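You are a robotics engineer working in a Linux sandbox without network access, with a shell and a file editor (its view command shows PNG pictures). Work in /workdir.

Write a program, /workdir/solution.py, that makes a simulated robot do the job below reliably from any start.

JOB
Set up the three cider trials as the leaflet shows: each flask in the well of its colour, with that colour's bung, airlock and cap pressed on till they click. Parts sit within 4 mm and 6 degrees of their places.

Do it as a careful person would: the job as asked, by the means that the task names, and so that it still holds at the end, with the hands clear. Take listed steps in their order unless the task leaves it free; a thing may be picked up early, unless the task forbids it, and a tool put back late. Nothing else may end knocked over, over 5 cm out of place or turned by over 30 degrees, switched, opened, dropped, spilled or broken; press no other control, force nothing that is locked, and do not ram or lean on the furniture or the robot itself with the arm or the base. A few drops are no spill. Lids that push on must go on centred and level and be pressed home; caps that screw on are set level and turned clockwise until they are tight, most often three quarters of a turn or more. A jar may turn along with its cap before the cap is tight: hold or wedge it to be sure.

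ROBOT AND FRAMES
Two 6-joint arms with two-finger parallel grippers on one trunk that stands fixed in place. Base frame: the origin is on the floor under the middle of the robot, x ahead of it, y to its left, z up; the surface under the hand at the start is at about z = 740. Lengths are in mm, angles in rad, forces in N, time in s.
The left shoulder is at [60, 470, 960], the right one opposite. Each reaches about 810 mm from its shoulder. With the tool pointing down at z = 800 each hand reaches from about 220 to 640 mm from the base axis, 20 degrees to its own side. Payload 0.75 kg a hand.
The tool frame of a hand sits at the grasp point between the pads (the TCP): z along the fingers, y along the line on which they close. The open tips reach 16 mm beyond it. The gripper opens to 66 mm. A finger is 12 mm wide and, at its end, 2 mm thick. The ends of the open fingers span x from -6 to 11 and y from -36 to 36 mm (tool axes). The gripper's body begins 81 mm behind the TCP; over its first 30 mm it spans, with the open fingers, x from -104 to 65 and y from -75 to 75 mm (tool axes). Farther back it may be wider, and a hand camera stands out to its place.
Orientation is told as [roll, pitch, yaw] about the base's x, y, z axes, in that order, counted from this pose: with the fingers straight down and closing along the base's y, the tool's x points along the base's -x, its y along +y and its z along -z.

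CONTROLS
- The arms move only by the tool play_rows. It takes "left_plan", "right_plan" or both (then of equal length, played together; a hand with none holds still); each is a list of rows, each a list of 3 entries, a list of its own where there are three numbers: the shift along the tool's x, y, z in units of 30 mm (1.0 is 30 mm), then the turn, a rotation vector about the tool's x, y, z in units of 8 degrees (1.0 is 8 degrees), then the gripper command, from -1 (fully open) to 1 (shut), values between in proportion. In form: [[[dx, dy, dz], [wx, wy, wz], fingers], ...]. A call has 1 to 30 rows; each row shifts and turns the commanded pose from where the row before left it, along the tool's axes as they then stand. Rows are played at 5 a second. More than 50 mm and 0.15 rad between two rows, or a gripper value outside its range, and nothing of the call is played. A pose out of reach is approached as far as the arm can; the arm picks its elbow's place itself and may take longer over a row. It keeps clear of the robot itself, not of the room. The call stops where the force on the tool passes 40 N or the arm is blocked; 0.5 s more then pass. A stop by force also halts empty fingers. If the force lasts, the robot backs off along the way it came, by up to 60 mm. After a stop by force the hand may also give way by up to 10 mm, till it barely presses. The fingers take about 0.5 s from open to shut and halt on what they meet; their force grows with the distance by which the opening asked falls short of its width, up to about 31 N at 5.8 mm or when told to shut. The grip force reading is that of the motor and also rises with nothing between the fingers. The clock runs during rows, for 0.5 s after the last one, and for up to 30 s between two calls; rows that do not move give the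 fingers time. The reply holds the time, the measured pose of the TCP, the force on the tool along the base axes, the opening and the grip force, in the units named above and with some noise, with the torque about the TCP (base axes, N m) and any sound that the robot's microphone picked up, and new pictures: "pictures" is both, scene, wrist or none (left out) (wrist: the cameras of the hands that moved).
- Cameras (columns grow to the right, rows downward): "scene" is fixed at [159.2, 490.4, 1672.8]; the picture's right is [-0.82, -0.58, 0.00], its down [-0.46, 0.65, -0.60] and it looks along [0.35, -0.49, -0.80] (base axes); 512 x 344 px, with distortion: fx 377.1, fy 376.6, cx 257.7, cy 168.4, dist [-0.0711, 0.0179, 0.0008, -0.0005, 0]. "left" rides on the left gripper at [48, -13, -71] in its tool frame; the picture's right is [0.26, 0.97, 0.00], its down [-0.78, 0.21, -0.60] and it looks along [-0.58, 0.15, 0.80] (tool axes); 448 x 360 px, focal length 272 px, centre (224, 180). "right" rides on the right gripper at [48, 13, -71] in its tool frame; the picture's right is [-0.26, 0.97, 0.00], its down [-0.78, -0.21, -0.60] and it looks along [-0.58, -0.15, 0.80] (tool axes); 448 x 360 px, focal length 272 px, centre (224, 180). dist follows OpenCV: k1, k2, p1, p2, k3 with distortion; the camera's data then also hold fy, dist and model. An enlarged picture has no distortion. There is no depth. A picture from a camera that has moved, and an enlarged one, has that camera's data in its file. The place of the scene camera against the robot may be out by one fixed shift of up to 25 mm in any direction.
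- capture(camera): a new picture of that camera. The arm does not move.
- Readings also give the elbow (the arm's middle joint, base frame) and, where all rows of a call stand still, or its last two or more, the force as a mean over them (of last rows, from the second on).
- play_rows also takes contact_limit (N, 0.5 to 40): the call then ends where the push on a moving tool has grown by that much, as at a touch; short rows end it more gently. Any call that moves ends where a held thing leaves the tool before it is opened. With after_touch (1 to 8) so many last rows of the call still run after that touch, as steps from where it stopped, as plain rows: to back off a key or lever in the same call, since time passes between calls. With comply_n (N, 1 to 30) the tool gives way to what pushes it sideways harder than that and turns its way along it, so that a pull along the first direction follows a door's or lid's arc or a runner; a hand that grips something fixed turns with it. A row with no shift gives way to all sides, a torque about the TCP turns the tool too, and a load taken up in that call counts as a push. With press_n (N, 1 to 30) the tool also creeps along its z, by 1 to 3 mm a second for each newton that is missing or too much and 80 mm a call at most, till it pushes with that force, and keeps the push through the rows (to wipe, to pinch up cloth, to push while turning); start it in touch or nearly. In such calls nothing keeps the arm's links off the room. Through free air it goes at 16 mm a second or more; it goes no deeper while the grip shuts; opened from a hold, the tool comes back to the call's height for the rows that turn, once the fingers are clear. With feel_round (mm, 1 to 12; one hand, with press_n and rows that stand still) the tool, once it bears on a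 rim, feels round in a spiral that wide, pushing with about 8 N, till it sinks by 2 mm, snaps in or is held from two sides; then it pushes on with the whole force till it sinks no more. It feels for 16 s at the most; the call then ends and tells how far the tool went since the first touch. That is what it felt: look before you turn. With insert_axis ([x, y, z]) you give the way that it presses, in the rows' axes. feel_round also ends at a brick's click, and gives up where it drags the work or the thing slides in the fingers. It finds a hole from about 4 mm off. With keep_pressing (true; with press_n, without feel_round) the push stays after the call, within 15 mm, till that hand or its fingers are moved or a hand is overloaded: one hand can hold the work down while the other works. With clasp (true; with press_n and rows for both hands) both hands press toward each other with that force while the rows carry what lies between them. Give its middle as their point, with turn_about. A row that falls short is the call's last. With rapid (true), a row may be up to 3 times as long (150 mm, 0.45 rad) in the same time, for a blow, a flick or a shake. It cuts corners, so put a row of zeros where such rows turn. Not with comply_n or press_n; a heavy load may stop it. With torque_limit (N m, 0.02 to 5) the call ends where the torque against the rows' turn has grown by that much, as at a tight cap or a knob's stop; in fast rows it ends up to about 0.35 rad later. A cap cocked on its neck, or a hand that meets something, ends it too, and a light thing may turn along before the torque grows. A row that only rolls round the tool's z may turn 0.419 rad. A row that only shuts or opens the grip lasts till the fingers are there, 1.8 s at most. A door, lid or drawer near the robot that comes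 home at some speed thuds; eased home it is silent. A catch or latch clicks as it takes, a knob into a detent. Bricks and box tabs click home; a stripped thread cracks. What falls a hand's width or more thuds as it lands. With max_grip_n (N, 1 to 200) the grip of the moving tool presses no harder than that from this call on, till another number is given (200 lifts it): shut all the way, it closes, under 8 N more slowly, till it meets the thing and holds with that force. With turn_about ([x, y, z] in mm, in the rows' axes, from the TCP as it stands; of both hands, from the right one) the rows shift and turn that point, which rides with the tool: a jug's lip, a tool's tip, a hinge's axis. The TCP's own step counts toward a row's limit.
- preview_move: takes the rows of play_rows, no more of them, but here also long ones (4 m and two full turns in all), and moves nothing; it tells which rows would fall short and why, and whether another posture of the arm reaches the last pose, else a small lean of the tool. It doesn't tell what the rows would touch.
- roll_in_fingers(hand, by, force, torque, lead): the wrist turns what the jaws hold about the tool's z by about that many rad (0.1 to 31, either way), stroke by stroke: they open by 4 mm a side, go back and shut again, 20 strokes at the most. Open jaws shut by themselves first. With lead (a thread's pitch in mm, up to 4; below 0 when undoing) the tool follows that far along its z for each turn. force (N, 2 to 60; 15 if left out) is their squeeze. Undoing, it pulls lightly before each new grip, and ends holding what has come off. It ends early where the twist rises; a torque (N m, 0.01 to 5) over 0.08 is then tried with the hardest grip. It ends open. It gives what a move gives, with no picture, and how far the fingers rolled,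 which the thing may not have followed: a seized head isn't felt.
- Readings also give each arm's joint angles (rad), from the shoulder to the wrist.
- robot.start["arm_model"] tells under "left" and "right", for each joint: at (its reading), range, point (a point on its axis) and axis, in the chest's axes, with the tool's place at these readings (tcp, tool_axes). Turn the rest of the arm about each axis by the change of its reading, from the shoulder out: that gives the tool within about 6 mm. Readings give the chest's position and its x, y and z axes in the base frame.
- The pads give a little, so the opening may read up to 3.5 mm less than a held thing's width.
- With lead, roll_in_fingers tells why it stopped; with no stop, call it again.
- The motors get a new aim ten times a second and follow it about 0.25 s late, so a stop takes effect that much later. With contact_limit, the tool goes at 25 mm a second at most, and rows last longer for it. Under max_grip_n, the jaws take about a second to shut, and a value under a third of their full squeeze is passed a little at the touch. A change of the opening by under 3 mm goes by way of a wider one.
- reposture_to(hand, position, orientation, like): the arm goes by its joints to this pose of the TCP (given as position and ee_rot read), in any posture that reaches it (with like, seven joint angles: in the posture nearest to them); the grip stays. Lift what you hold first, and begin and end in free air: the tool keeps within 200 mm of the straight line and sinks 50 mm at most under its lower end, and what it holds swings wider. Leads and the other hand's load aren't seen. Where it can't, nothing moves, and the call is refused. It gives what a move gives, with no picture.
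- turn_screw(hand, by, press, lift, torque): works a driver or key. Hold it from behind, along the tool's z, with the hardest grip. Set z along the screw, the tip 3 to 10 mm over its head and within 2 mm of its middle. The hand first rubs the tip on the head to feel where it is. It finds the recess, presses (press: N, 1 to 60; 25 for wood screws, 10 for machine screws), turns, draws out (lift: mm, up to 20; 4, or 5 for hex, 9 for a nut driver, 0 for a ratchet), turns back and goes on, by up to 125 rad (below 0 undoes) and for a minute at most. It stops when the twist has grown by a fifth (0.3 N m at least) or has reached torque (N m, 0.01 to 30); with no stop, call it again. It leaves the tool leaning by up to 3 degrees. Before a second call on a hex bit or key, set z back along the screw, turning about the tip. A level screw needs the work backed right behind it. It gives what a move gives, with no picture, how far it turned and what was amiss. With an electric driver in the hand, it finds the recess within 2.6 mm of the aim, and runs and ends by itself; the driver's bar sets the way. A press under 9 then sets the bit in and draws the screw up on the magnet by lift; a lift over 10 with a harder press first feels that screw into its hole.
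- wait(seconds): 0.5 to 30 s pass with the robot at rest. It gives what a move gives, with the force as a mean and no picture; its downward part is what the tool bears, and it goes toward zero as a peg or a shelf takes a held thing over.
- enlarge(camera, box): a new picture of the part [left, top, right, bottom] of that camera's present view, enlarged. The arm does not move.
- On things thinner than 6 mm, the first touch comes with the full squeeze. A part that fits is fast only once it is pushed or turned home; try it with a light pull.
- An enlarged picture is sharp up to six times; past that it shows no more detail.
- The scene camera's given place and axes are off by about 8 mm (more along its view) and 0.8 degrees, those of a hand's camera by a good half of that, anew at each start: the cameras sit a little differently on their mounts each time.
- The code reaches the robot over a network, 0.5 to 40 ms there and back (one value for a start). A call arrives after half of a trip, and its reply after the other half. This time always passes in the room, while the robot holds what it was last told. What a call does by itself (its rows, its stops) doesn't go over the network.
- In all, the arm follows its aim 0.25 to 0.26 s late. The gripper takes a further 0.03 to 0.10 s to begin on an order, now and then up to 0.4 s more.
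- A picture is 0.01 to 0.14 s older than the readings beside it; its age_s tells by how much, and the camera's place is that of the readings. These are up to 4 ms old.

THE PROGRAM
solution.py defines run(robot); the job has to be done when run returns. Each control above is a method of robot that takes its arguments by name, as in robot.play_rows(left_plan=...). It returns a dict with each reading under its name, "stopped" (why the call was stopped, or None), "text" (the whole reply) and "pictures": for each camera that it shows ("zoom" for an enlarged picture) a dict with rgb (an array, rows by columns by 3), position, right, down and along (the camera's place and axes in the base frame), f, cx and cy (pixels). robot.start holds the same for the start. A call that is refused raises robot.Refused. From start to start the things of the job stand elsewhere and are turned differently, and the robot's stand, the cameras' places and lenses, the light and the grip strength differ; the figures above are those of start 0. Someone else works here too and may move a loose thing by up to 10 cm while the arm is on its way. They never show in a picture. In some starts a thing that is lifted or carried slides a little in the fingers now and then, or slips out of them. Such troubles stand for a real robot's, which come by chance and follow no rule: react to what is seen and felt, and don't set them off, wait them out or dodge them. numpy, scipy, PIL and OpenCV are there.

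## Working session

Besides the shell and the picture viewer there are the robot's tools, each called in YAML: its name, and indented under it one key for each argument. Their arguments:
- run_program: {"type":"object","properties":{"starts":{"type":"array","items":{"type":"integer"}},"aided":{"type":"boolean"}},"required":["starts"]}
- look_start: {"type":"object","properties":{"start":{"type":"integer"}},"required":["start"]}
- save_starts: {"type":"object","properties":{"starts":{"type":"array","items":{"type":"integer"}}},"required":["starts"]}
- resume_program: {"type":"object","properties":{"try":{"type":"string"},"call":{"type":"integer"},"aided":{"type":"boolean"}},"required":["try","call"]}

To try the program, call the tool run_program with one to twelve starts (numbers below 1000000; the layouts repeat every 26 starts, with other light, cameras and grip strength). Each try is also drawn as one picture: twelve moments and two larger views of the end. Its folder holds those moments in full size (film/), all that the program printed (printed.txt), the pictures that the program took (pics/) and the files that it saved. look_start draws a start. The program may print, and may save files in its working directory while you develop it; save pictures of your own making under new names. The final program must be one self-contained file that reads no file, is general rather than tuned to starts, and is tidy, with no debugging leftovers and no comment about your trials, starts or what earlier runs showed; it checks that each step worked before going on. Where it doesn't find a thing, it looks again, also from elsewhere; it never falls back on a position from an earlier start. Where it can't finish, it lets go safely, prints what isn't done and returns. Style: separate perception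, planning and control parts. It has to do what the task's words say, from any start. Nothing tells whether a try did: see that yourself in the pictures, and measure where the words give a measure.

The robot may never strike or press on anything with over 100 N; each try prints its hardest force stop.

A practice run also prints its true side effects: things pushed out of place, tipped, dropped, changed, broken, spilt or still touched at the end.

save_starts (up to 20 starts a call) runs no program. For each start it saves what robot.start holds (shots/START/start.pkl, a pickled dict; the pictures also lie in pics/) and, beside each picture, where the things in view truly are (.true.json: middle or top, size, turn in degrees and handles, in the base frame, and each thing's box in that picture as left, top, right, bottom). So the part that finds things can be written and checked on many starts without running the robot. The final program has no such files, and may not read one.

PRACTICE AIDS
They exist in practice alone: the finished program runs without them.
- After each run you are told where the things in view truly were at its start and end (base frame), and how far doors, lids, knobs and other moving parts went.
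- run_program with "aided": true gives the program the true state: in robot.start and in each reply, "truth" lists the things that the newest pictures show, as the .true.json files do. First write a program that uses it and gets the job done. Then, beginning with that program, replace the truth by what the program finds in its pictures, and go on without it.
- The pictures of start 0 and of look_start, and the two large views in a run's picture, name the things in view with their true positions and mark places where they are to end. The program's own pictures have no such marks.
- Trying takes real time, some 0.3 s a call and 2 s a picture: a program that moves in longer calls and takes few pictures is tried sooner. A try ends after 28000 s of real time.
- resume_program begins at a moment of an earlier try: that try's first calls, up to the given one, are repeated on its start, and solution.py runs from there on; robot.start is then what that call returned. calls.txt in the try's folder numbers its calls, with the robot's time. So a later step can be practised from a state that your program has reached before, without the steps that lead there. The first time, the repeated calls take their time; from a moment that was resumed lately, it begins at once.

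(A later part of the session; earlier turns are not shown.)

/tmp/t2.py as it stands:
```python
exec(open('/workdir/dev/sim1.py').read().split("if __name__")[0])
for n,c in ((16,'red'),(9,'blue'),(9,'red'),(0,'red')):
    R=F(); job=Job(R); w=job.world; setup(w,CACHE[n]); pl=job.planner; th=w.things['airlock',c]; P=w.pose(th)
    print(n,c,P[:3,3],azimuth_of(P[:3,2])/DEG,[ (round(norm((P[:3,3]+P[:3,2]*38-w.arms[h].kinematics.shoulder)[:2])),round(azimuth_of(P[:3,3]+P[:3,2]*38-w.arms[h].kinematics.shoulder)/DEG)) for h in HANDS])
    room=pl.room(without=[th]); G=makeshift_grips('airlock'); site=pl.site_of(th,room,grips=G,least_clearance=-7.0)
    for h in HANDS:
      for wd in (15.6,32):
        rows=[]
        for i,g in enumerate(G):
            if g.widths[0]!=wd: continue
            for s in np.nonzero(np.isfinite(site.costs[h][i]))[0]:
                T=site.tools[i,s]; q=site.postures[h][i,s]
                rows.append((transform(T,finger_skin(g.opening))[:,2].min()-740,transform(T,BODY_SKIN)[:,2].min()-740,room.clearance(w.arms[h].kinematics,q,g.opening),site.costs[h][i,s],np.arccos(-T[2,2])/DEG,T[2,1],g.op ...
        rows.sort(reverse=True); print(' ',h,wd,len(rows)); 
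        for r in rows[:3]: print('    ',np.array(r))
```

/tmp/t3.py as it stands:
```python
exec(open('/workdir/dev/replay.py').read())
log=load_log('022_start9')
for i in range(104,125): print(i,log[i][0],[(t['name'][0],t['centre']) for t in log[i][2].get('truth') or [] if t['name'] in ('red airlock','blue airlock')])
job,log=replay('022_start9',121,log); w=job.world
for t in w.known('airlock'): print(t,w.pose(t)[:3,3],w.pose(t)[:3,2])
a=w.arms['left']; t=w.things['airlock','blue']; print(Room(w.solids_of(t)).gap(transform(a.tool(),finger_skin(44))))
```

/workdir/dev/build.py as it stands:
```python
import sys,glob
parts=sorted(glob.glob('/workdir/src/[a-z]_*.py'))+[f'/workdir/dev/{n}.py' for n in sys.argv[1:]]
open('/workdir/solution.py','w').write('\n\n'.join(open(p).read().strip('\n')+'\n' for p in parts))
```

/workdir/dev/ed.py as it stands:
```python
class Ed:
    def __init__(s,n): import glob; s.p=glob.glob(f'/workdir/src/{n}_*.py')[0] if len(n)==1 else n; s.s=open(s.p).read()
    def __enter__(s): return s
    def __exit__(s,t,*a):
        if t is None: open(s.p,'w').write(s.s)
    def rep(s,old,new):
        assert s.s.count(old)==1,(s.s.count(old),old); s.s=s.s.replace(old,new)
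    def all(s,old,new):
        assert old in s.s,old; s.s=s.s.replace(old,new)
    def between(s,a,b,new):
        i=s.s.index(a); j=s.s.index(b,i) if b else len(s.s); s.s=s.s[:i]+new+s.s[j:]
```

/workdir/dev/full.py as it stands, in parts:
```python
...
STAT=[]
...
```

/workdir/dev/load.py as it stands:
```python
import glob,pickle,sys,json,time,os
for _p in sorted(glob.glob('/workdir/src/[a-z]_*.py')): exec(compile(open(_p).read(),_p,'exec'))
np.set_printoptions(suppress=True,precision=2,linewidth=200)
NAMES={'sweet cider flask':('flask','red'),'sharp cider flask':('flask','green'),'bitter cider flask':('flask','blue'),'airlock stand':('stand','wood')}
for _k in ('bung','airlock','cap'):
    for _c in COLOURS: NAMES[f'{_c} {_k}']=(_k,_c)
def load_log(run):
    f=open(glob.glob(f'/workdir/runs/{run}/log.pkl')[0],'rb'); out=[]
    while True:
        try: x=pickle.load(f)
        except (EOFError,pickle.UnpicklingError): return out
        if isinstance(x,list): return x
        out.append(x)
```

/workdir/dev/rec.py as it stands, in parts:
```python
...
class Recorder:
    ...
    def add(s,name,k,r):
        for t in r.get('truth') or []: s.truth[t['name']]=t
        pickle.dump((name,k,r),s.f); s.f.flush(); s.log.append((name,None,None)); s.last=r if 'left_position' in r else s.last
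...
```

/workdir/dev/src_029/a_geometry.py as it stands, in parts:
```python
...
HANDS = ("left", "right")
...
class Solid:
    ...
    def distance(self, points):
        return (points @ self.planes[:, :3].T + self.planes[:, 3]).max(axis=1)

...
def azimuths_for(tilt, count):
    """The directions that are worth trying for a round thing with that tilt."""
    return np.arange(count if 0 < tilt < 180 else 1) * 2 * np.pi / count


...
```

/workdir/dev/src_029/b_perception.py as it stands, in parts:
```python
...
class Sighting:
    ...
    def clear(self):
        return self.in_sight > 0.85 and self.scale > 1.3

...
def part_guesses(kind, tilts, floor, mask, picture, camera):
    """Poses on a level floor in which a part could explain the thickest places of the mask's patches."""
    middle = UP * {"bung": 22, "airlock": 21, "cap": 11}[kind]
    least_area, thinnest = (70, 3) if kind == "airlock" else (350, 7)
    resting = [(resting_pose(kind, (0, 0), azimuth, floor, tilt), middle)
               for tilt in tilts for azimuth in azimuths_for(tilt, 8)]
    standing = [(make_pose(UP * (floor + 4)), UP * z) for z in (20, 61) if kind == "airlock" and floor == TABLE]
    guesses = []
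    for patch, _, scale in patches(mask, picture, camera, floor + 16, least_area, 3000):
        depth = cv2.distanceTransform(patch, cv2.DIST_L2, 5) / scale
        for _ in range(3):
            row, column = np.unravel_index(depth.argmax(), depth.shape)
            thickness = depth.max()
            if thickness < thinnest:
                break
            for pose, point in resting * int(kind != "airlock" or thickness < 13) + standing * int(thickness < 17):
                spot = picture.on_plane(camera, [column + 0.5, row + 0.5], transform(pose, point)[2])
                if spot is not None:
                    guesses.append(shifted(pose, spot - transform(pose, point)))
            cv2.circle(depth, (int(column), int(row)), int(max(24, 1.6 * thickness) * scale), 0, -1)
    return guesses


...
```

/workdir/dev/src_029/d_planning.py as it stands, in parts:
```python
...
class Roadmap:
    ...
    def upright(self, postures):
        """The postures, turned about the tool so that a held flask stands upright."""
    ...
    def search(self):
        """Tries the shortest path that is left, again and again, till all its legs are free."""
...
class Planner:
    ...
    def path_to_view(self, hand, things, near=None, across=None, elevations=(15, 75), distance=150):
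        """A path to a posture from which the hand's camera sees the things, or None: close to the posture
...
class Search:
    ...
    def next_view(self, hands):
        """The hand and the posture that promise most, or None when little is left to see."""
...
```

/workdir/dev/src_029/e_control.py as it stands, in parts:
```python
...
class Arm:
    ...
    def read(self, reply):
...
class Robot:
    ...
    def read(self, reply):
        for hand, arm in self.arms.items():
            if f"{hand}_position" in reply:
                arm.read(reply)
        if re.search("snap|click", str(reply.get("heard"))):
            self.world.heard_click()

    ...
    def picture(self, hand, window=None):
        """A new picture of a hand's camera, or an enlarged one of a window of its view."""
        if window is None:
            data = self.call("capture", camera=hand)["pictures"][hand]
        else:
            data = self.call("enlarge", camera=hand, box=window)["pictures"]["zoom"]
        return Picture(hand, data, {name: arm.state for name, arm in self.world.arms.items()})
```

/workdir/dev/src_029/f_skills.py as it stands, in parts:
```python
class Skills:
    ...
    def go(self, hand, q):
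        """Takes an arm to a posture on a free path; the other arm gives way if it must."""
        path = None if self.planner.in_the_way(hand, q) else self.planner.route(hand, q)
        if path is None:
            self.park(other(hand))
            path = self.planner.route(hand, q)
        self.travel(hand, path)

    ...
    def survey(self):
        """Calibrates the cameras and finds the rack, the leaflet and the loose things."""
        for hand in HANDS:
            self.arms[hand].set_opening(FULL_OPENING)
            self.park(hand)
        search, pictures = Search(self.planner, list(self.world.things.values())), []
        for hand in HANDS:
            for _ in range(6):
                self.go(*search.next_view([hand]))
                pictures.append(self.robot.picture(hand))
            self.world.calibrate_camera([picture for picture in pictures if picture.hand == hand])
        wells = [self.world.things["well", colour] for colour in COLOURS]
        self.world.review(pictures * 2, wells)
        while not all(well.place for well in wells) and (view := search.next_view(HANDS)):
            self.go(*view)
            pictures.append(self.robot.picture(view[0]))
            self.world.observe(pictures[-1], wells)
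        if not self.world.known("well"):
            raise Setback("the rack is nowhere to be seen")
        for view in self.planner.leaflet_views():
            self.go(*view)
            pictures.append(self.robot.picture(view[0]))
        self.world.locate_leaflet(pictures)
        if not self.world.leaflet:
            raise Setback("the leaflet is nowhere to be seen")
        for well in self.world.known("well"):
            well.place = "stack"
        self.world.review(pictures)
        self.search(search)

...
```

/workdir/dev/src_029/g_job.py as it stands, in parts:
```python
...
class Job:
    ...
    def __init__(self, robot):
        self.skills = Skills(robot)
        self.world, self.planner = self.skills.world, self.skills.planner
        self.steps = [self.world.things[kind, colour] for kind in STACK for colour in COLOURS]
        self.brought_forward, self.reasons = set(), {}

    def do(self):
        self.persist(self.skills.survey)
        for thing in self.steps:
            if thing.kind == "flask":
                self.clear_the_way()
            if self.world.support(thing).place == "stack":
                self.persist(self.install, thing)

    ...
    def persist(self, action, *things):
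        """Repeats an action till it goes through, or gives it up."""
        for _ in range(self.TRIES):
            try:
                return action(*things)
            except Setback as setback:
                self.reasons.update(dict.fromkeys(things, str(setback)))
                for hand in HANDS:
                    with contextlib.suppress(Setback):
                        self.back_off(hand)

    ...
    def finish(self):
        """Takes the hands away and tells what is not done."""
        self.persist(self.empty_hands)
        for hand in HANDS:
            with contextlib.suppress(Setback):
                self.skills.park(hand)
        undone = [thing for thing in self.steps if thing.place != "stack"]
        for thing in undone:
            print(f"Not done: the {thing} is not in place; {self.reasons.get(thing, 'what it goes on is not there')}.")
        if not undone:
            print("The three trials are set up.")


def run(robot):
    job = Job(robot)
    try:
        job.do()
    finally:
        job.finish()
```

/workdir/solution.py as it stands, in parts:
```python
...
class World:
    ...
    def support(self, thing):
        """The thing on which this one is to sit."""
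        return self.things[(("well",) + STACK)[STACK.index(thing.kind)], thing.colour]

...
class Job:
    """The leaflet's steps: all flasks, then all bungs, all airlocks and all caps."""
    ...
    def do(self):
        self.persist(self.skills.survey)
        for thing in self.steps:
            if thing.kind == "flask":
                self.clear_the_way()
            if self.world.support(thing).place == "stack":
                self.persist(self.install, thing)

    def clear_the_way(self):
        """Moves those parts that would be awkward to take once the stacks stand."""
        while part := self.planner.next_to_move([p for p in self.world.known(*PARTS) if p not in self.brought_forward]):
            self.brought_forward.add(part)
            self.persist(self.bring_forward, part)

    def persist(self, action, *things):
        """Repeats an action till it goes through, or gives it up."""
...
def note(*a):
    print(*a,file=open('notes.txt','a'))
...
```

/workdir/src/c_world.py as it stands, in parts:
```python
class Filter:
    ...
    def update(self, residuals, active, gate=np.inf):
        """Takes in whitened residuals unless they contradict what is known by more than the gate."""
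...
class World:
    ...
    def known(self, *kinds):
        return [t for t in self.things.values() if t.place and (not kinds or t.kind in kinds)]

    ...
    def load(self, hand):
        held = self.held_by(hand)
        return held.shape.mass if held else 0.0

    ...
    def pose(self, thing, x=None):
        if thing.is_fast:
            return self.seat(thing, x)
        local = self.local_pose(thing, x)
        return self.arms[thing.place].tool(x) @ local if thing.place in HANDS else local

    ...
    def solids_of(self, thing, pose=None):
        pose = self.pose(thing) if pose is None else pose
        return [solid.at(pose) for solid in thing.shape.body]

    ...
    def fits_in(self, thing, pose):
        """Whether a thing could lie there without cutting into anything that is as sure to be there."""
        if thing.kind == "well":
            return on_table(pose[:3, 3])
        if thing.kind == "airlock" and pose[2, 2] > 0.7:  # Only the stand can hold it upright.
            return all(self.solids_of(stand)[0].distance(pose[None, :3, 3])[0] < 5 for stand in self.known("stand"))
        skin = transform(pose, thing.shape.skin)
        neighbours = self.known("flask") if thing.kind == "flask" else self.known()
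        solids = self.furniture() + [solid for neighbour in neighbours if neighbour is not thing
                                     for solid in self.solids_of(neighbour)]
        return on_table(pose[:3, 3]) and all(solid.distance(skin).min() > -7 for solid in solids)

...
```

```bash
cd /workdir && ls shots | head -50 | tr '\n' ' '; cat dev/t2.py; cat dev/t3.py; python - <<'E'
import json,glob,numpy as np
for s in sorted(map(int,[d.split('/')[-1] for d in glob.glob('shots/*')])):
    if s>25: continue
    T={}
    for f in glob.glob(f'shots/{s}/pics/*.true.json')+glob.glob(f'shots/{s}/*.true.json'):
        d=json.load(open(f))
        for t in (d if isinstance(d,list) else d.get('things',d)):
            T[t['name']]=t
    if s==0: print(list(T)); print(next(iter(T.values())))
    out=[]
    for n,t in T.items():
        if 'airlock' in n or 'stand' in n or 'rack' in n or 'block' in n:
            p=t.get('middle') or t.get('top')
            out.append(f"{n[:12]} {np.round(p).astype(int).tolist()}")
    print(s,' | '.join(out))
E
```

```text
0 1 10 11 12 13 14 15 16 17 18 19 2 20 21 22 23 24 25 3 4 5 6 7 8 9 # replays with the run's code, then judges the picture with the present code
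import os,sys; os.environ['SRC']='dev/src_029'
exec(open('/workdir/dev/replay.py').read())
np.set_printoptions(suppress=True,precision=2,linewidth=200)
exec('def freeze'+open('/workdir/dev/rec.py').read().split('def freeze')[1].split('def thaw')[0])
cases=[('029_start81',468,('cap','green')),('029_start81',469,('cap','green')),('029_start94',38,('airlock','blue')),('029_start94',39,('airlock','blue'))]
snaps=[]
for run,call,key in cases:
    log=load_log(run); job,_=replay(run,call,log); snaps.append((freeze(job.world),log[0][2],log[call]))
for p in sorted(glob.glob('/workdir/src/[a-z]_*.py')): exec(compile(open(p).read(),p,'exec'))
for (run,call,key),(fz,start,entry) in zip(cases,snaps):
    w=thaw(World(start),fz); th=w.things[key]; pic=Picture(entry[1]['camera'],list(entry[2]['pictures'].values())[0],{h:a.state for h,a in w.arms.items()})
    print(run,call,w.observe(pic)[th],th.place,w.pose(th)[:3,3],w.pose(th)[:3,2])
    if key[0]=='airlock':
        fi=w.fits_in; w.fits_in=lambda *a: True; C=w.candidates(th,pic); w.fits_in=fi
        for s in C[:6]: print('   ',s.pose[:3,3],s.pose[:3,2],'match %.2f sight %.2f swell %.1f'%(s.match,s.in_sight,s.swelling),s.convincing,fi(th,s.pose))
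        th.place='table'; th.base=resting_pose('airlock',(573,-91),np.arctan2(.88,.47)); w.estimate.x[th.numbers]=0
        s=fit_outline('airlock','blue',th.base,resting_spread(th.base,20,4,0.03),7,pic,w.arms[pic.hand].camera(),w.with_fingers(w.scene_for(th,pic.hand),pic.hand)); print('   from truth',s.pose[:3,3],s.pose[:3,2],s.match); th.base=s.pose
        class J: world=w
        ims=globals().setdefault('ims',[]); ims.append(cv2.resize(draw(J,pic,[th],3),(896,720)))
cv2.imwrite('dev/m.png',np.hstack(ims))
import sys; sys.argv=sys.argv[:1]
exec(open('/workdir/dev/tum1.py').read())
np.set_printoptions(suppress=True,precision=2,linewidth=200)
for c,job,pic,truth,r in states('023_start38',range(30)):
    w=job.world; th=w.things['airlock','blue']; print(c,'known',w.pose(th)[:3,3],w.pose(th)[:3,2],truth['blue airlock']['centre'],'stand',w.pose(w.things['stand','wood'])[:3,3]); th.place=None
    fi=w.fits_in; w.fits_in=lambda *a: True; C=w.candidates(th,pic); del w.fits_in
    for s in C[:2]: print('   ',s.pose[:3,3],s.pose[:3,2],'match %.2f sight %.2f swell %.1f'%(s.match,s.in_sight,s.swelling),s.convincing,w.fits_in(th,s.pose),w.solids_of(w.things['stand','wood'])[0].distance(s.pose[None,:3,3]))
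['sweet cider flask', 'sharp cider flask', 'bitter cider flask', 'red bung', 'red airlock', 'red cap', 'green bung', 'green airlock', 'green cap', 'blue bung', 'blue airlock', 'blue cap', 'airlock stand']
{'name': 'sweet cider flask', 'centre': [560.0, -334.0, 805.0], 'size': [80.0, 80.0, 130.0], 'yaw': -138.0, 'tilt': 0, 'foot_top_z': [740.0, 870.0]}AttributeError: 'NoneType' object has no attribute 'rint'

The above exception was the direct cause of the following exception:

Traceback (most recent call last):
  File "<stdin>", line 14, in <module>
TypeError: loop of ufunc does not support argument 0 of type NoneType which has no callable rint method
```

```bash
cd /workdir && python - <<'E'
import json,glob,numpy as np
for s in range(26):
    T={}
    for f in glob.glob(f'shots/{s}/pics/*.true.json')+glob.glob(f'shots/{s}/*.true.json'):
        d=json.load(open(f))
        for t in (d if isinstance(d,list) else d.get('things',d)):
            T[t['name']]=t
    out=[]
    for n,t in T.items():
        if 'airlock' in n:
            out.append(f"{n[:3]} {np.round(t['centre']).astype(int).tolist()} t{t['tilt']:.0f}")
    print(s,' | '.join(out))
E
python dev/t3.py
```

```text
0 red [630, -28, 756] t90 | gre [531, 203, 756] t90 | blu [313, 217, 756] t90 | air [645, 235, 750] t0
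1 red [310, 165, 756] t90 | gre [460, 315, 756] t90 | blu [274, 366, 756] t90 | air [595, 285, 750] t0
2 red [616, 33, 756] t90 | gre [502, 131, 756] t90 | blu [614, -100, 756] t90 | air [595, 185, 750] t0
3 red [315, 383, 756] t90 | gre [617, 89, 756] t90 | blu [501, 376, 756] t90 | air [595, 385, 750] t0
4 red [418, 286, 756] t90 | gre [636, 424, 756] t90 | blu [603, 340, 776] t90 | air [586, 281, 750] t0
5 red [608, 42, 756] t90 | gre [446, 107, 756] t90 | blu [465, 210, 756] t90 | air [595, 185, 750] t0
6 red [552, 201, 756] t90 | gre [668, -44, 756] t90 | blu [368, 252, 756] t90
7 red [625, -13, 756] t90 | gre [575, 81, 756] t90 | blu [728, 307, 756] t90 | air [595, 185, 750] t0
8 red [534, 497, 756] t90 | gre [289, 434, 756] t90 | blu [743, 498, 756] t90
9 red [584, 30, 756] t90 | gre [392, 101, 756] t90 | blu [640, 25, 756] t90
10 red [617, -102, 756] t90 | gre [463, 414, 756] t90 | blu [712, 287, 756] t90 | air [595, 285, 750] t0
11 red [621, 92, 756] t90 | gre [433, 348, 756] t90 | blu [356, 21, 756] t90 | air [645, 235, 750] t0
12 red [743, 238, 756] t90 | gre [626, 10, 756] t90 | blu [544, 24, 784] t0
13 red [327, 72, 756] t90 | gre [622, 242, 756] t90 | blu [400, -44, 756] t90
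14 red [438, 192, 756] t90 | gre [684, 305, 756] t90 | blu [484, 331, 756] t90 | air [595, 285, 750] t0
15 red [501, 225, 756] t90 | gre [684, 402, 756] t90 | blu [542, 327, 760] t97 | air [595, 285, 750] t0
16 red [694, 100, 756] t90 | gre [382, 59, 756] t90 | blu [596, -56, 756] t90 | air [595, 85, 750] t0
17 red [491, 381, 756] t90 | gre [606, 568, 756] t90 | blu [402, 205, 756] t90 | air [595, 385, 750] t0
18 red [615, -142, 756] t90 | gre [476, 326, 756] t90 | blu [359, 219, 756] t90 | air [595, 285, 750] t0
19 red [352, 286, 756] t90 | gre [648, 432, 756] t90 | blu [307, 120, 756] t90 | air [595, 285, 750] t0
20 red [682, 56, 756] t90 | gre [328, 172, 756] t90 | blu [654, 109, 756] t90 | air [646, 245, 750] t0
21 red [355, 114, 756] t90 | gre [372, 298, 756] t90 | air [595, 285, 750] t0
22 red [415, -24, 756] t90 | gre [714, 178, 756] t90 | blu [333, 1, 756] t90 | air [595, 185, 750] t0
23 red [375, 424, 756] t90 | gre [635, -44, 756] t90 | blu [223, 149, 756] t90
24 red [349, 104, 756] t90 | gre [682, 184, 756] t90 | blu [569, 302, 756] t90 | air [595, 135, 750] t0
25 red [350, 490, 756] t90 | gre [686, 382, 756] t90 | blu [545, 509, 756] t90 | air [595, 285, 750] t0
6 known [540.96  25.22 747.57] [-0.05 -0.02  1.  ] [544.0, 24.0, 784.0] stand [641.84 134.69 749.81]
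8 known [540.96  25.22 747.57] [-0.05 -0.02  1.  ] [544.0, 24.0, 784.0] stand [641.84 134.69 749.81]
10 known [540.96  25.22 747.57] [-0.05 -0.02  1.  ] [544.0, 24.0, 784.0] stand [641.84 134.69 749.81]
    [541.73  25.02 744.84] [-0.01 -0.01  1.  ] match 0.85 sight 0.90 swell -0.6 True False [73.62]
    [565.26  43.13 785.27] [-0.12 -0.99 -0.  ] match 0.45 sight 0.84 swell -3.2 False True [50.17]
12 known [540.96  25.22 747.57] [-0.05 -0.02  1.  ] [544.0, 24.0, 784.0] stand [641.84 134.69 749.81]
    [535.83   8.86 755.49] [0.48 0.88 0.  ] match 0.56 sight 0.46 swell -2.2 False False [79.45]
    [560.16  32.08 755.47] [-0.91 -0.41  0.  ] match 0.50 sight 0.52 swell -1.9 False False [55.23]
14 known [540.96  25.22 747.57] [-0.05 -0.02  1.  ] [544.0, 24.0, 784.0] stand [641.84 134.69 749.81]
16 known [540.96  25.22 747.57] [-0.05 -0.02  1.  ] [544.0, 24.0, 784.0] stand [641.84 134.69 749.81]
18 known [540.96  25.22 747.57] [-0.05 -0.02  1.  ] [544.0, 24.0, 784.0] stand [641.84 134.69 749.81]
20 known [540.96  25.22 747.57] [-0.05 -0.02  1.  ] [544.0, 24.0, 784.0] stand [641.84 134.69 749.81]
    [ 487.8  -254.82  786.9 ] [0.26 0.96 0.01] match 0.48 sight 0.48 swell -0.8 False True [305.21]
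22 known [540.96  25.22 747.57] [-0.05 -0.02  1.  ] [544.0, 24.0, 784.0] stand [641.84 134.69 749.81]
    [554.3   36.3  753.48] [-0.73 -0.68  0.08] match 1.00 sight 0.50 swell -1.0 False False [61.1]
    [492.58  15.41 786.04] [0.97 0.24 0.04] match 0.76 sight 0.66 swell -1.8 False True [122.74]
24 known [540.96  25.22 747.57] [-0.05 -0.02  1.  ] [544.0, 24.0, 784.0] stand [641.84 134.69 749.81]
26 known [540.96  25.22 747.57] [-0.05 -0.02  1.  ] [544.0, 24.0, 784.0] stand [641.84 134.69 749.81]
    [ 483.94 -238.21  785.46] [0.85 0.52 0.  ] match 0.65 sight 0.56 swell -1.2 False True [288.61]
    [ 484.46 -236.18  785.99] [ 0.09 -1.    0.  ] match 0.42 sight 0.40 swell -0.4 False True [286.58]
28 known [540.96  25.22 747.57] [-0.05 -0.02  1.  ] [544.0, 24.0, 784.0] stand [641.84 134.69 749.81]
    [ 446.47 -242.34  785.88] [ 0.93  0.38 -0.  ] match 0.39 sight 0.72 swell -2.5 False True [292.91]
```

```bash
cd /workdir && python - <<'E'
exec(open('/workdir/dev/ed.py').read())
with Ed('c') as e:
    e.rep('''        if thing.kind == "airlock" and pose[2, 2] > 0.7:  # Only the stand can hold it upright.
            return all(self.solids_of(stand)[0].distance(pose[None, :3, 3])[0] < 5 for stand in self.known("stand"))
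''','')
with Ed('b') as e:
    e.rep('''    least_area, thinnest = (70, 3) if kind == "airlock" else (350, 7)
''','''    least_area, thinnest, directions = (70, 3, 16) if kind == "airlock" else (350, 7, 8)
''')
    e.rep('azimuths_for(tilt, 8)]','azimuths_for(tilt, directions)]')
E
time python dev/t2.py
```

```text
029_start81 468 True table [267.75  25.84 755.9 ] [-0. -0. -1.]
029_start81 469 True table [267.32  23.03 755.8 ] [ 0. -0. -1.]
029_start94 38 True table [572.27 -92.48 755.93] [ 0.47  0.88 -0.02]
    [572.49 -91.94 755.15] [ 0.47  0.88 -0.02] match 1.00 sight 0.72 swell -0.2 True True
    [578.37 -80.48 742.19] [0.05 0.05 1.  ] match 0.78 sight 0.48 swell -0.0 False True
    [573.04 -90.86 757.25] [0.48 0.88 0.01] match 0.68 sight 0.73 swell -0.1 False True
    [574.35 -79.57 755.37] [ 0.67  0.74 -0.  ] match 0.53 sight 0.73 swell 0.6 False True
    [592.82 -53.06 756.42] [-0.45 -0.89 -0.01] match 0.56 sight 0.57 swell 0.3 False True
    [593.21 -53.07 756.34] [-0.47 -0.88 -0.01] match 0.56 sight 0.57 swell 0.3 False True
   from truth [572.41 -92.12 755.46] [ 0.47  0.88 -0.03] 1.0
029_start94 39 True table [572.29 -93.08 755.93] [ 0.46  0.89 -0.  ]
    [572.5  -92.66 755.25] [ 0.46  0.89 -0.  ] match 1.00 sight 0.59 swell -0.3 True True
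    [578.66 -80.75 742.14] [0.05 0.07 1.  ] match 0.80 sight 0.53 swell 0.4 True True
    [574.24 -79.2  755.44] [ 0.69  0.72 -0.  ] match 0.51 sight 0.76 swell 1.0 False True
    [574.35 -79.4  755.45] [ 0.68  0.74 -0.01] match 0.48 sight 0.76 swell 1.2 False True
    [582.22 -84.46 756.66] [0.2  0.98 0.  ] match 0.48 sight 0.76 swell 0.8 False True
    [ 566.48 -104.15  739.08] [ 0.01 -0.    1.  ] match 0.57 sight 0.51 swell -2.2 False True
   from truth [572.45 -92.71 755.3 ] [ 0.47  0.88 -0.  ] 1.0
real	0m10.755s
user	0m12.995s
sys	0m0.320s
```

```bash
cd /workdir && awk 'length>120{print FILENAME":"FNR": "length": "$0}' src/*.py; python -m pyflakes --version 2>&1 | head -1; python - <<'E'
import ast,glob,re,collections
src='\n'.join(open(p).read() for p in sorted(glob.glob('/workdir/src/*.py')))
tree=ast.parse(src)
words=collections.Counter(re.findall(r'[A-Za-z_]\w*',src))
defs=set()
for n in ast.walk(tree):
    if isinstance(n,(ast.FunctionDef,ast.ClassDef)): defs.add(n.name)
    elif isinstance(n,ast.Name) and isinstance(n.ctx,ast.Store): defs.add(n.id)
    elif isinstance(n,ast.Attribute) and isinstance(n.ctx,ast.Store): defs.add(n.attr)
    elif isinstance(n,ast.alias): defs.add((n.asname or n.name).split('.')[-1])
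    elif isinstance(n,ast.arg): defs.add(n.arg)
print([d for d in defs if words[d]<2])
loads=collections.Counter()
for n in ast.walk(tree):
    if isinstance(n,ast.Attribute) and isinstance(n.ctx,ast.Load): loads[n.attr]+=1
    if isinstance(n,ast.Name) and isinstance(n.ctx,ast.Load): loads[n.id]+=1
print('never loaded',[d for d in defs if not loads[d]])
for f in ast.walk(tree):
    if isinstance(f,ast.FunctionDef):
        L={n.id for n in ast.walk(f) if isinstance(n,ast.Name) and isinstance(n.ctx,ast.Load)}
        S={n.id for n in ast.walk(f) if isinstance(n,ast.Name) and isinstance(n.ctx,ast.Store)}|{a.arg for a in f.args.args}
        u=S-L-{'_','self'}
        if u: print(f.name,u)
E
cat dev/rec.py dev/full.py; cat dev/chk.py
```

```text
src/f_skills.py:135: 121:                 path = self.planner.path_to_view(hand, [thing], q, elevations=(45, 60 if thing.may_have_tumbled else 85))
python3.13: No module named pyflakes
['__str__']
never loaded ['_', '__str__']
import pickle, time
np.set_printoptions(suppress=True,precision=2,linewidth=200)
class Recorder:
    def __init__(s,robot):
        s._r=robot; s.start=robot.start; s.Refused=robot.Refused; s.log=[]; s.truth={}; s.f=open('log.pkl','wb'); s.add('start',{},robot.start); s.log[0]=('start',{},robot.start)
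    def add(s,name,k,r):
        for t in r.get('truth') or []: s.truth[t['name']]=t
        pickle.dump((name,k,r),s.f); s.f.flush(); s.log.append((name,None,None)); s.last=r if 'left_position' in r else s.last
    def __getattr__(s,name):
        def f(**k):
            r=getattr(s._r,name)(**k); s.add(name,k,r); return r
        return f
    def save(s): s.f.close()
NAMES={'sweet cider flask':('flask','red'),'sharp cider flask':('flask','green'),'bitter cider flask':('flask','blue'),'airlock stand':('stand','wood')}
for _k in ('bung','airlock','cap'):
    for _c in COLOURS: NAMES[f'{_c} {_k}']=(_k,_c)
def note(*a):
    print(*a,file=open('notes.txt','a'))
def errors(world,truth):
    out=[]
    for n,t in truth.items():
        if n not in NAMES: continue
        th=world.things[NAMES[n]]
        if not th.place: out.append(f'{th}:MISSING'); continue
        P=world.pose(th); c=transform(P,UP*th.shape.height/2); e=c-t['centre']; s=f'{th.colour[0]}{th.kind[0]}:{norm(e):.0f}'
        if th.kind=='airlock' and t['tilt']>45: s+=f'@{(azimuth_of(P[:3,2])/DEG-t["yaw"]+180)%180-90:.0f}'
        out.append(s)
    return ' '.join(out)
def freeze(o):
    "plain-data snapshot of a world"
    w=o
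    return dict(mishaps=list(w.mishaps),x=w.estimate.x.copy(),cov=w.estimate.cov.copy(),leaflet=None if w.leaflet is None else w.leaflet.corners,
        things={k:{a:b for a,b in vars(t).items()} for k,t in w.things.items()},
        arms={h:dict(gains=a.gains,state=dict(vars(a.state))) for h,a in w.arms.items()})
def thaw(w,d):
    w.estimate.x,w.estimate.cov=d['x'].copy(),d['cov'].copy(); w.leaflet=None if d['leaflet'] is None else Solid(d['leaflet'])
    w.mishaps=list(d.get('mishaps',[]))
    for k,t in d['things'].items(): vars(w.things[k]).update(t)
    for h,a in d['arms'].items(): w.arms[h].gains=a['gains']; w.arms[h].state=ArmState(**a['state'])
    return w
def rel_err(world,truth,thing):
    "estimated and true offset of a thing's middle from its support's"
    def name(t): return next((n for n,k in NAMES.items() if k==(t.kind,t.colour)),None)
    def mid(t): return transform(world.pose(t),UP*t.shape.height/2)
    s=world.support(thing); t=truth.get(name(thing)); u=truth.get(name(s))
    out=f'{thing}: est-true {mid(thing)-t["centre"]} tilt est {angle_between(world.pose(thing)[:3,2],UP)/DEG:.1f} true {t["tilt"]} over seat {world.pose(thing)[:3,3]-world.seat(thing)[:3,3]}' if t else ''
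    if t and u: out+=f' true rel {np.array(t["centre"])-u["centre"]} est rel {mid(thing)-mid(s)}'
    return out
def checkpoint(sk,robot,name,**extra):
    pickle.dump(dict(world=freeze(sk.world),arms={h:(a.aim,a.fingers,a.borne) for h,a in sk.arms.items()},start=vars(robot).get('first') or robot.log[0][2],**extra),open(f'cp_{name}.pkl','wb'))
    note('CHECKPOINT',name,'after call',len(robot.log)-1)
def trace(cls,name,fmt):
    f=getattr(cls,name)
    def g(s,*a,**k):
        r=f(s,*a,**k); note(f'[{len(REC.log)-1}]',fmt(s,r,*a,**k)); return r
    setattr(cls,name,g)
def off(s,goal):
    T=s.model.tool(); return f'{T[:3,3]-goal[:3,3]} {rotation_vector(T@inverse(goal))/DEG}'
def F(s): return np.array(REC.last[s.hand+'_force'])
trace(Arm,'slide',lambda s,r,goal,push=None,**k:f'slide {s.hand} off {off(s,goal)} F {F(s)} push {push}')
trace(Arm,'shift',lambda s,r,goal,point,push:f'slide {s.hand} off {transform(s.model.tool(),point)-transform(goal,point)} F {F(s)} push {push}')
trace(Arm,'travel',lambda s,r,ps,**k:f'travel {s.hand} n={len(ps)} to {s.model.tool()[:3,3].round()} z {s.model.tool()[:3,2]} off {off(s,s.kinematics.forward(ps[-1][-1]))}')
trace(Arm,'set_opening',lambda s,r,o,**k:f'open {s.hand} {o:.0f} -> {s.opening}')
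trace(Arm,'relax',lambda s,r:f'relax {s.hand} F {F(s)}')
_settle,_follow=Arm.settle,Arm.follow
def _n(s,goal,point,tol):
    def f(s,*a,**k):
        _follow(s,*a,**k); note(f'[{len(REC.log)-1}] settle {s.hand} miss {transform(s.model.tool(),point)-transform(goal,point)} F {F(s)} bend {s.q[2]-s.kinematics.crank:.2f}')
    Arm.follow=f
    try: _settle(s,goal,point,tol)
    finally: Arm.follow=_follow
Arm.settle=_n
trace(Skills,'look_closely',lambda s,r,h,ts,**k:f'close {h} '+' | '.join(f'{t}={v}' for t,v in r.items())+'  '+(rel_err(s.world,REC.truth,ts[0]) if ts[0].place and ts[0].kind in STACK and s.world.support(ts[0]).place else ''))
trace(Skills,'look_around',lambda s,r,h:f'around {h} '+' '.join(f'{t.colour[0]}{t.kind[0]}{"+" if v else "-"}' for t,v in r.items() if v is not None))
def resume(robot,path):
    cp=pickle.load(open(path,'rb'))
    now=robot.start; robot.first=cp['start']; robot.start=cp['start']
    sk=Skills(robot); thaw(sk.world,cp['world'])
    for h,(lag,f,*b) in cp['arms'].items(): sk.arms[h].aim,sk.arms[h].fingers,sk.arms[h].borne=lag,f,(b or [0.0])[0]
    robot.start=now; sk.robot.read(now)
    return sk,cp
def said(r):
    "the reply's text without the routine readings"
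    return ' / '.join(l for l in r['text'].split('\n') if not any(l.startswith(p) for p in ('left_','right_','chest','clock')))[:400]
import traceback
def wrap(cls,name,before=None,after=None):
    f=getattr(cls,name)
    def g(s,*a,**k):
        if before: before(s,*a,**k)
        try: r=f(s,*a,**k)
        except Setback as e:
            if not getattr(e,'noted',0): note(f'[{len(REC.log)-1}] SETBACK in {name}:',e); e.noted=1; STAT.append(f'{len(REC.log)-1}:{e}')
            raise
        if after: after(s,r,*a,**k)
        return r
    setattr(cls,name,g)
STAT=[]
def _inst(s,t):
    note(f'=== install {t} t={time.time()-T0:.0f}s'); checkpoint(s.skills,REC,f'{len(REC.log)-1}_{t.colour}_{t.kind}')
wrap(Job,'install',_inst); wrap(Job,'bring_forward',lambda s,t:(note(f'=== forward {t} t={time.time()-T0:.0f}s'),checkpoint(s.skills,REC,f'{len(REC.log)-1}_fw_{t.colour}_{t.kind}'))); wrap(Skills,'set_down',lambda s,t,st:(note(f'set_down {t} at {st.pose[:3,3].round()}'),STAT.append(f'relay {t.colour[0]}{t.kind[0]}')))
wrap(Skills,'survey',None,lambda s,r:(note('survey',sum(n in('capture','enlarge') for n,_,_ in REC.log),f'{time.time()-T0:.0f}s',errors(s.world,REC.truth),s.world.leaflet is not None),checkpoint(s,REC,'survey')))
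wrap(Skills,'take',lambda s,t,st:note(f'take {t} {st.hand} cost {st.cost:.2f} widths {np.array(st.grip.widths)} sq {st.grip.square} q {st.q} open {st.opening:.0f} at {st.pose[:3,3].round()} z {st.tool[:3,2]}'))
wrap(Skills,'put_home',lambda s,t,st:note(f'put_home {t} cost {st.cost:.2f} open {st.opening:.0f} z {st.tool[:3,2]}'))
wrap(Skills,'press',None,lambda s,r,t:(note(f'press {t} {r} {s.world.off_seat(t)}'),r or STAT.append(f'{len(REC.log)-1}:noclick {t}')))
trace(Robot,'call',lambda s,r,c,**k:'') if 0 else None
_call=Robot.call
def _c(s,c,**k):
    r=_call(s,c,**k)
    if r.get('heard') or r.get('stopped'): note(f'[{len(REC.log)-1}] heard {r.get("heard")} stopped {r.get("stopped")}')
    return r
Robot.call=_c
_run=run
def run(robot):
    global REC,T0
    REC=robot=Recorder(robot); T0=time.time()
    try: _run(robot)
    except Exception: note(traceback.format_exc()); STAT.append('CRASH')
    finally:
        print(f'{time.time()-T0:.0f}s',len(robot.log),'calls;',' | '.join(x[:48] for x in STAT)[:900])
        note(f'END {time.time()-T0:.0f}s cpu {time.process_time():.0f}s',len(robot.log),'calls;',' | '.join(STAT)); robot.save()
import sys,glob,pickle,numpy as np,os
for run in sorted(glob.glob(f'/workdir/runs/{sys.argv[1]}*')):
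    t={}; f=open(run+'/log.pkl','rb')
    while True:
        try: _,_,r=pickle.load(f)
        except EOFError: break
        for x in r.get('truth') or []: t[x['name']]=x
    bad=[]
    for c,fl in (('red','sweet'),('green','sharp'),('blue','bitter')):
        F=t[fl+' cider flask']
        for n,z in ((fl+' cider flask',815),(c+' bung',881),(c+' airlock',919),(c+' cap',955)):
            x=t[n]
            if abs(x['centre'][2]-z)>1 or np.hypot(*(np.array(x['centre'])-F['centre'])[:2])>2.5 or x['tilt']>1: bad.append((n,x['centre'],x['tilt']))
    print(os.path.basename(run),bad or 'ok')
```

```bash
cd /workdir && python - <<'E'
exec(open('/workdir/dev/ed.py').read())
with Ed('f') as e:
    e.rep('''                path = self.planner.path_to_view(hand, [thing], q, elevations=(45, 60 if thing.may_have_tumbled else 85))
''','''                steepest = 60 if thing.may_have_tumbled else 85
                path = self.planner.path_to_view(hand, [thing], q, elevations=(45, steepest))
''')
E
ls runs/029_start80 runs/029_start80/pics | head -40; cat dev/pic.py; ls runs | tail -40 | tr '\n' ' '; df -h /workdir | tail -1
```

```text
runs/029_start80:
calls.txt
cp_108_red_flask.pkl
cp_143_blue_flask.pkl
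cp_176_green_bung.pkl
cp_211_red_bung.pkl
cp_245_blue_bung.pkl
cp_278_green_airlock.pkl
cp_312_red_airlock.pkl
cp_343_blue_airlock.pkl
cp_376_green_cap.pkl
cp_38_fw_red_airlock.pkl
cp_411_red_cap.pkl
cp_447_blue_cap.pkl
cp_57_fw_blue_airlock.pkl
cp_75_green_flask.pkl
cp_survey.pkl
film
film.png
log.pkl
notes.txt
pics
printed.txt
solution.py

runs/029_start80/pics:
000_left.json
000_left.png
000_right.json
000_right.png
000_scene.json
000_scene.png
007_left.json
007_left.png
010_left.json
010_left.png
012_left.json
012_left.png
015_left.json
015_left.png
# pic.py run out cols call... : montage of the pictures of those calls
import sys,pickle,numpy as np,cv2
exec(open('/workdir/dev/load.py').read())
log=load_log(sys.argv[1]); cols=int(sys.argv[2]); ims=[]
for c in map(int,sys.argv[3:]):
    p=log[c][2].get('pictures') or {}
    for k,v in p.items():
        im=cv2.resize(np.ascontiguousarray(v['rgb'][...,::-1]),(448,360)); cv2.putText(im,f'{c} {log[c][1].get("camera")}',(4,14),0,0.5,(0,255,255)); ims.append(im)
while len(ims)%cols: ims.append(np.zeros_like(ims[0]))
cv2.imwrite('/workdir/dev/m.png',np.vstack([np.hstack(ims[i:i+cols]) for i in range(0,len(ims),cols)]))
024_start28 024_start42 024_start44 024_start45 024_start47 024_start48 024_start50 024_start51 024_start52 024_start61 024_start63 025_start3 025_start7 026_start3 027_start29 027_start31 027_start32 027_start33 027_start34 027_start36 027_start39 027_start42 027_start43 027_start47 027_start49 027_start73 028_start65 028_start68 029_start68 029_start73 029_start80 029_start81 029_start82 029_start83 029_start84 029_start85 029_start86 029_start87 029_start91 029_start94 /dev/vda        252G   11G   71G  14% /
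```

```bash
cd /workdir && python - <<'E'
import cv2,numpy as np,glob,json
ims=[]
for r in sorted(glob.glob('runs/029_*')):
    fs=sorted(glob.glob(r+'/pics/0[2-4]*_*.png'))
    fs=[f for f in fs if 'scene' not in f and 'zoom' not in f]
    # the picture that looks most ahead
    best=max(fs,key=lambda f: json.load(open(f[:-4]+'.json'))['along'][0])
    ims.append(cv2.resize(cv2.imread(best),(448,360)))
cv2.imwrite('dev/m.png',np.vstack([np.hstack(ims[i:i+4]) for i in range(0,12,4)]))
E
```

```text
(no output)
```

View /workdir/dev/m.png

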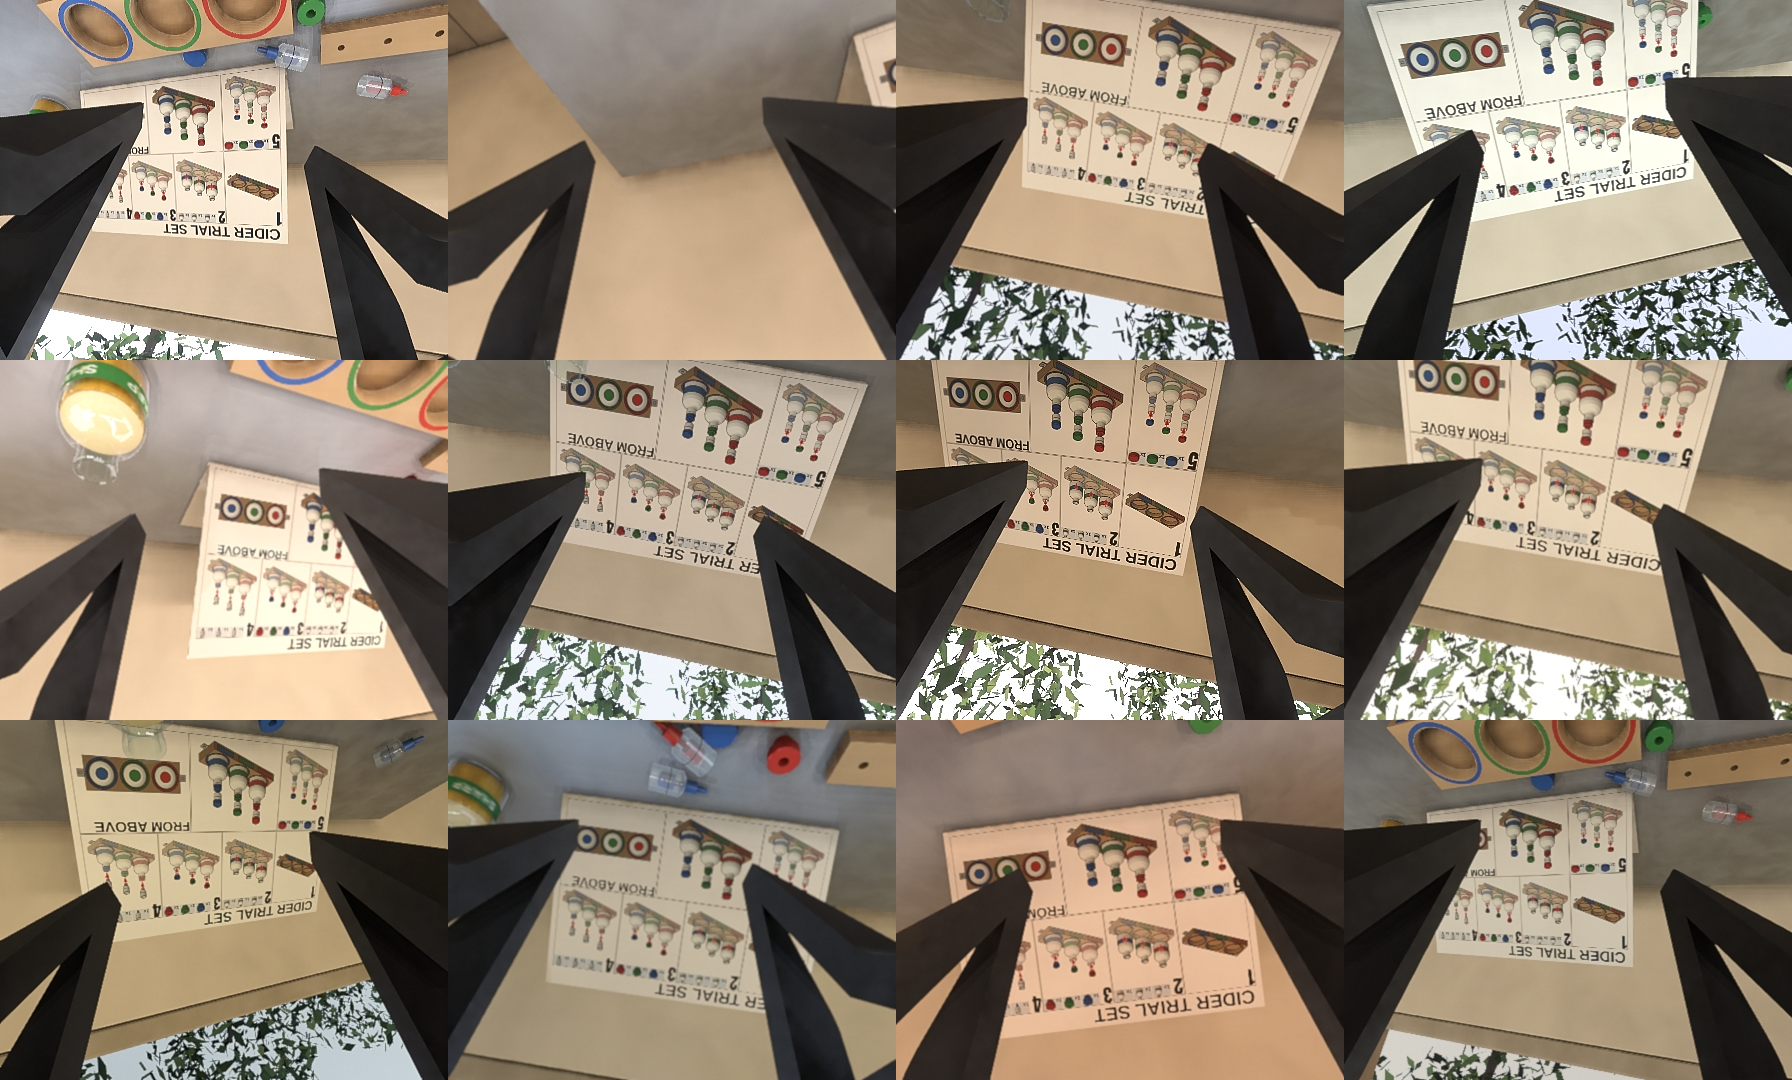

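```bash
cd /workdir && python - <<'E'
exec(open('/workdir/dev/ed.py').read())
with Ed('g') as e:
    e.rep('''        self.brought_forward, self.reasons = set(), {}
''','''        self.brought_forward = set()
''')
    e.rep('''        """Repeats an action till it goes through, or gives it up."""
        for _ in range(self.TRIES):
            try:
                return action(*things)
            except Setback as setback:
                self.reasons.update(dict.fromkeys(things, str(setback)))
                for hand in HANDS:
''','''        """Repeats an action till it goes through, or gives it up and says why."""
        for tries_left in reversed(range(self.TRIES)):
            try:
                return action(*things)
            except Setback as setback:
                if not tries_left:
                    print(f"A step was given up: {setback}.")
                for hand in HANDS:
''')
    e.between('''        undone = [thing for thing''','''def run(robot):''','''        undone = [str(thing) for thing in self.steps if thing.place != "stack"]
        print(f"Not in place: {', '.join(undone)}." if undone else "The three trials are set up.")


''')
    e.rep('''        job.do()
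    finally:
        job.finish()''','''        job.do()
    except Exception as error:  # Whatever went wrong, the hands are still to let go and get clear.
        print(f"The work was broken off: {error!r}.")
    job.finish()''')
with Ed('f') as e:
    e.rep('''            for _ in range(6):
                self.go(*search.next_view([hand]))
                pictures.append(self.robot.picture(hand))
''','''            for view in filter(None, (search.next_view([hand]) for _ in range(6))):
                self.go(*view)
                pictures.append(self.robot.picture(hand))
''')
E
tail -32 src/g_job.py; cat dev/ed.py
```

```text
    def install(self, thing):
        """Takes a thing to its seat, by way of the table if it needs another hand or grip."""
        for _ in range(4):
            self.empty_hands()
            transfer = self.skills.approach(thing, self.planner.next_transfer)
            if thing.place == "stack":
                return
            if not transfer:
                self.world.lost(thing)  # It may have been misjudged; the next try looks for it anew.
                break
            self.attempt(self.skills.take, thing, transfer.take)
            if transfer.bring:
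                return self.attempt(self.skills.put_home, thing, transfer.bring)
        raise Setback(f"no hand can bring the {thing} to its place")

    def finish(self):
        """Takes the hands away and tells what is not done."""
        self.persist(self.empty_hands)
        for hand in HANDS:
            with contextlib.suppress(Setback):
                self.skills.park(hand)
        undone = [str(thing) for thing in self.steps if thing.place != "stack"]
        print(f"Not in place: {', '.join(undone)}." if undone else "The three trials are set up.")


def run(robot):
    job = Job(robot)
    try:
        job.do()
    except Exception as error:  # Whatever went wrong, the hands are still to let go and get clear.
        print(f"The work was broken off: {error!r}.")
    job.finish()
class Ed:
    def __init__(s,n): import glob; s.p=glob.glob(f'/workdir/src/{n}_*.py')[0] if len(n)==1 else n; s.s=open(s.p).read()
    def __enter__(s): return s
    def __exit__(s,t,*a):
        if t is None: open(s.p,'w').write(s.s)
    def rep(s,old,new):
        assert s.s.count(old)==1,(s.s.count(old),old); s.s=s.s.replace(old,new)
    def all(s,old,new):
        assert old in s.s,old; s.s=s.s.replace(old,new)
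    def between(s,a,b,new):
        i=s.s.index(a); j=s.s.index(b,i) if b else len(s.s); s.s=s.s[:i]+new+s.s[j:]
```

```bash
cd /workdir && python - <<'E'
exec(open('/workdir/dev/ed.py').read())
with Ed('g') as e:
    e.rep('''        self.persist(self.skills.survey)
        for thing in self.steps:
            if thing.kind == "flask":
                self.clear_the_way()
            if self.world.support(thing).place == "stack":
                self.persist(self.install, thing)
''','''        """Goes through the steps, and then once more through any that had to be left."""
        self.persist(self.skills.survey)
        for thing in self.steps * 2:
            if thing.place != "stack" and self.world.support(thing).place == "stack":
                if thing.kind == "flask":
                    self.clear_the_way()
                self.persist(self.install, thing)
''')
with Ed('/workdir/dev/full.py') as e:
    e.rep('''_run=run
''','''_do=Job.do
def _d(s):
    try: _do(s)
    except Exception: note(traceback.format_exc()); STAT.append('CRASH'); raise
Job.do=_d
_run=run
''')
E
rm -rf dev/src_030; cp -r src dev/src_030; python dev/build.py rec full && python -c "import ast;ast.parse(open('/workdir/solution.py').read())"
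```

```text
(no output)
```

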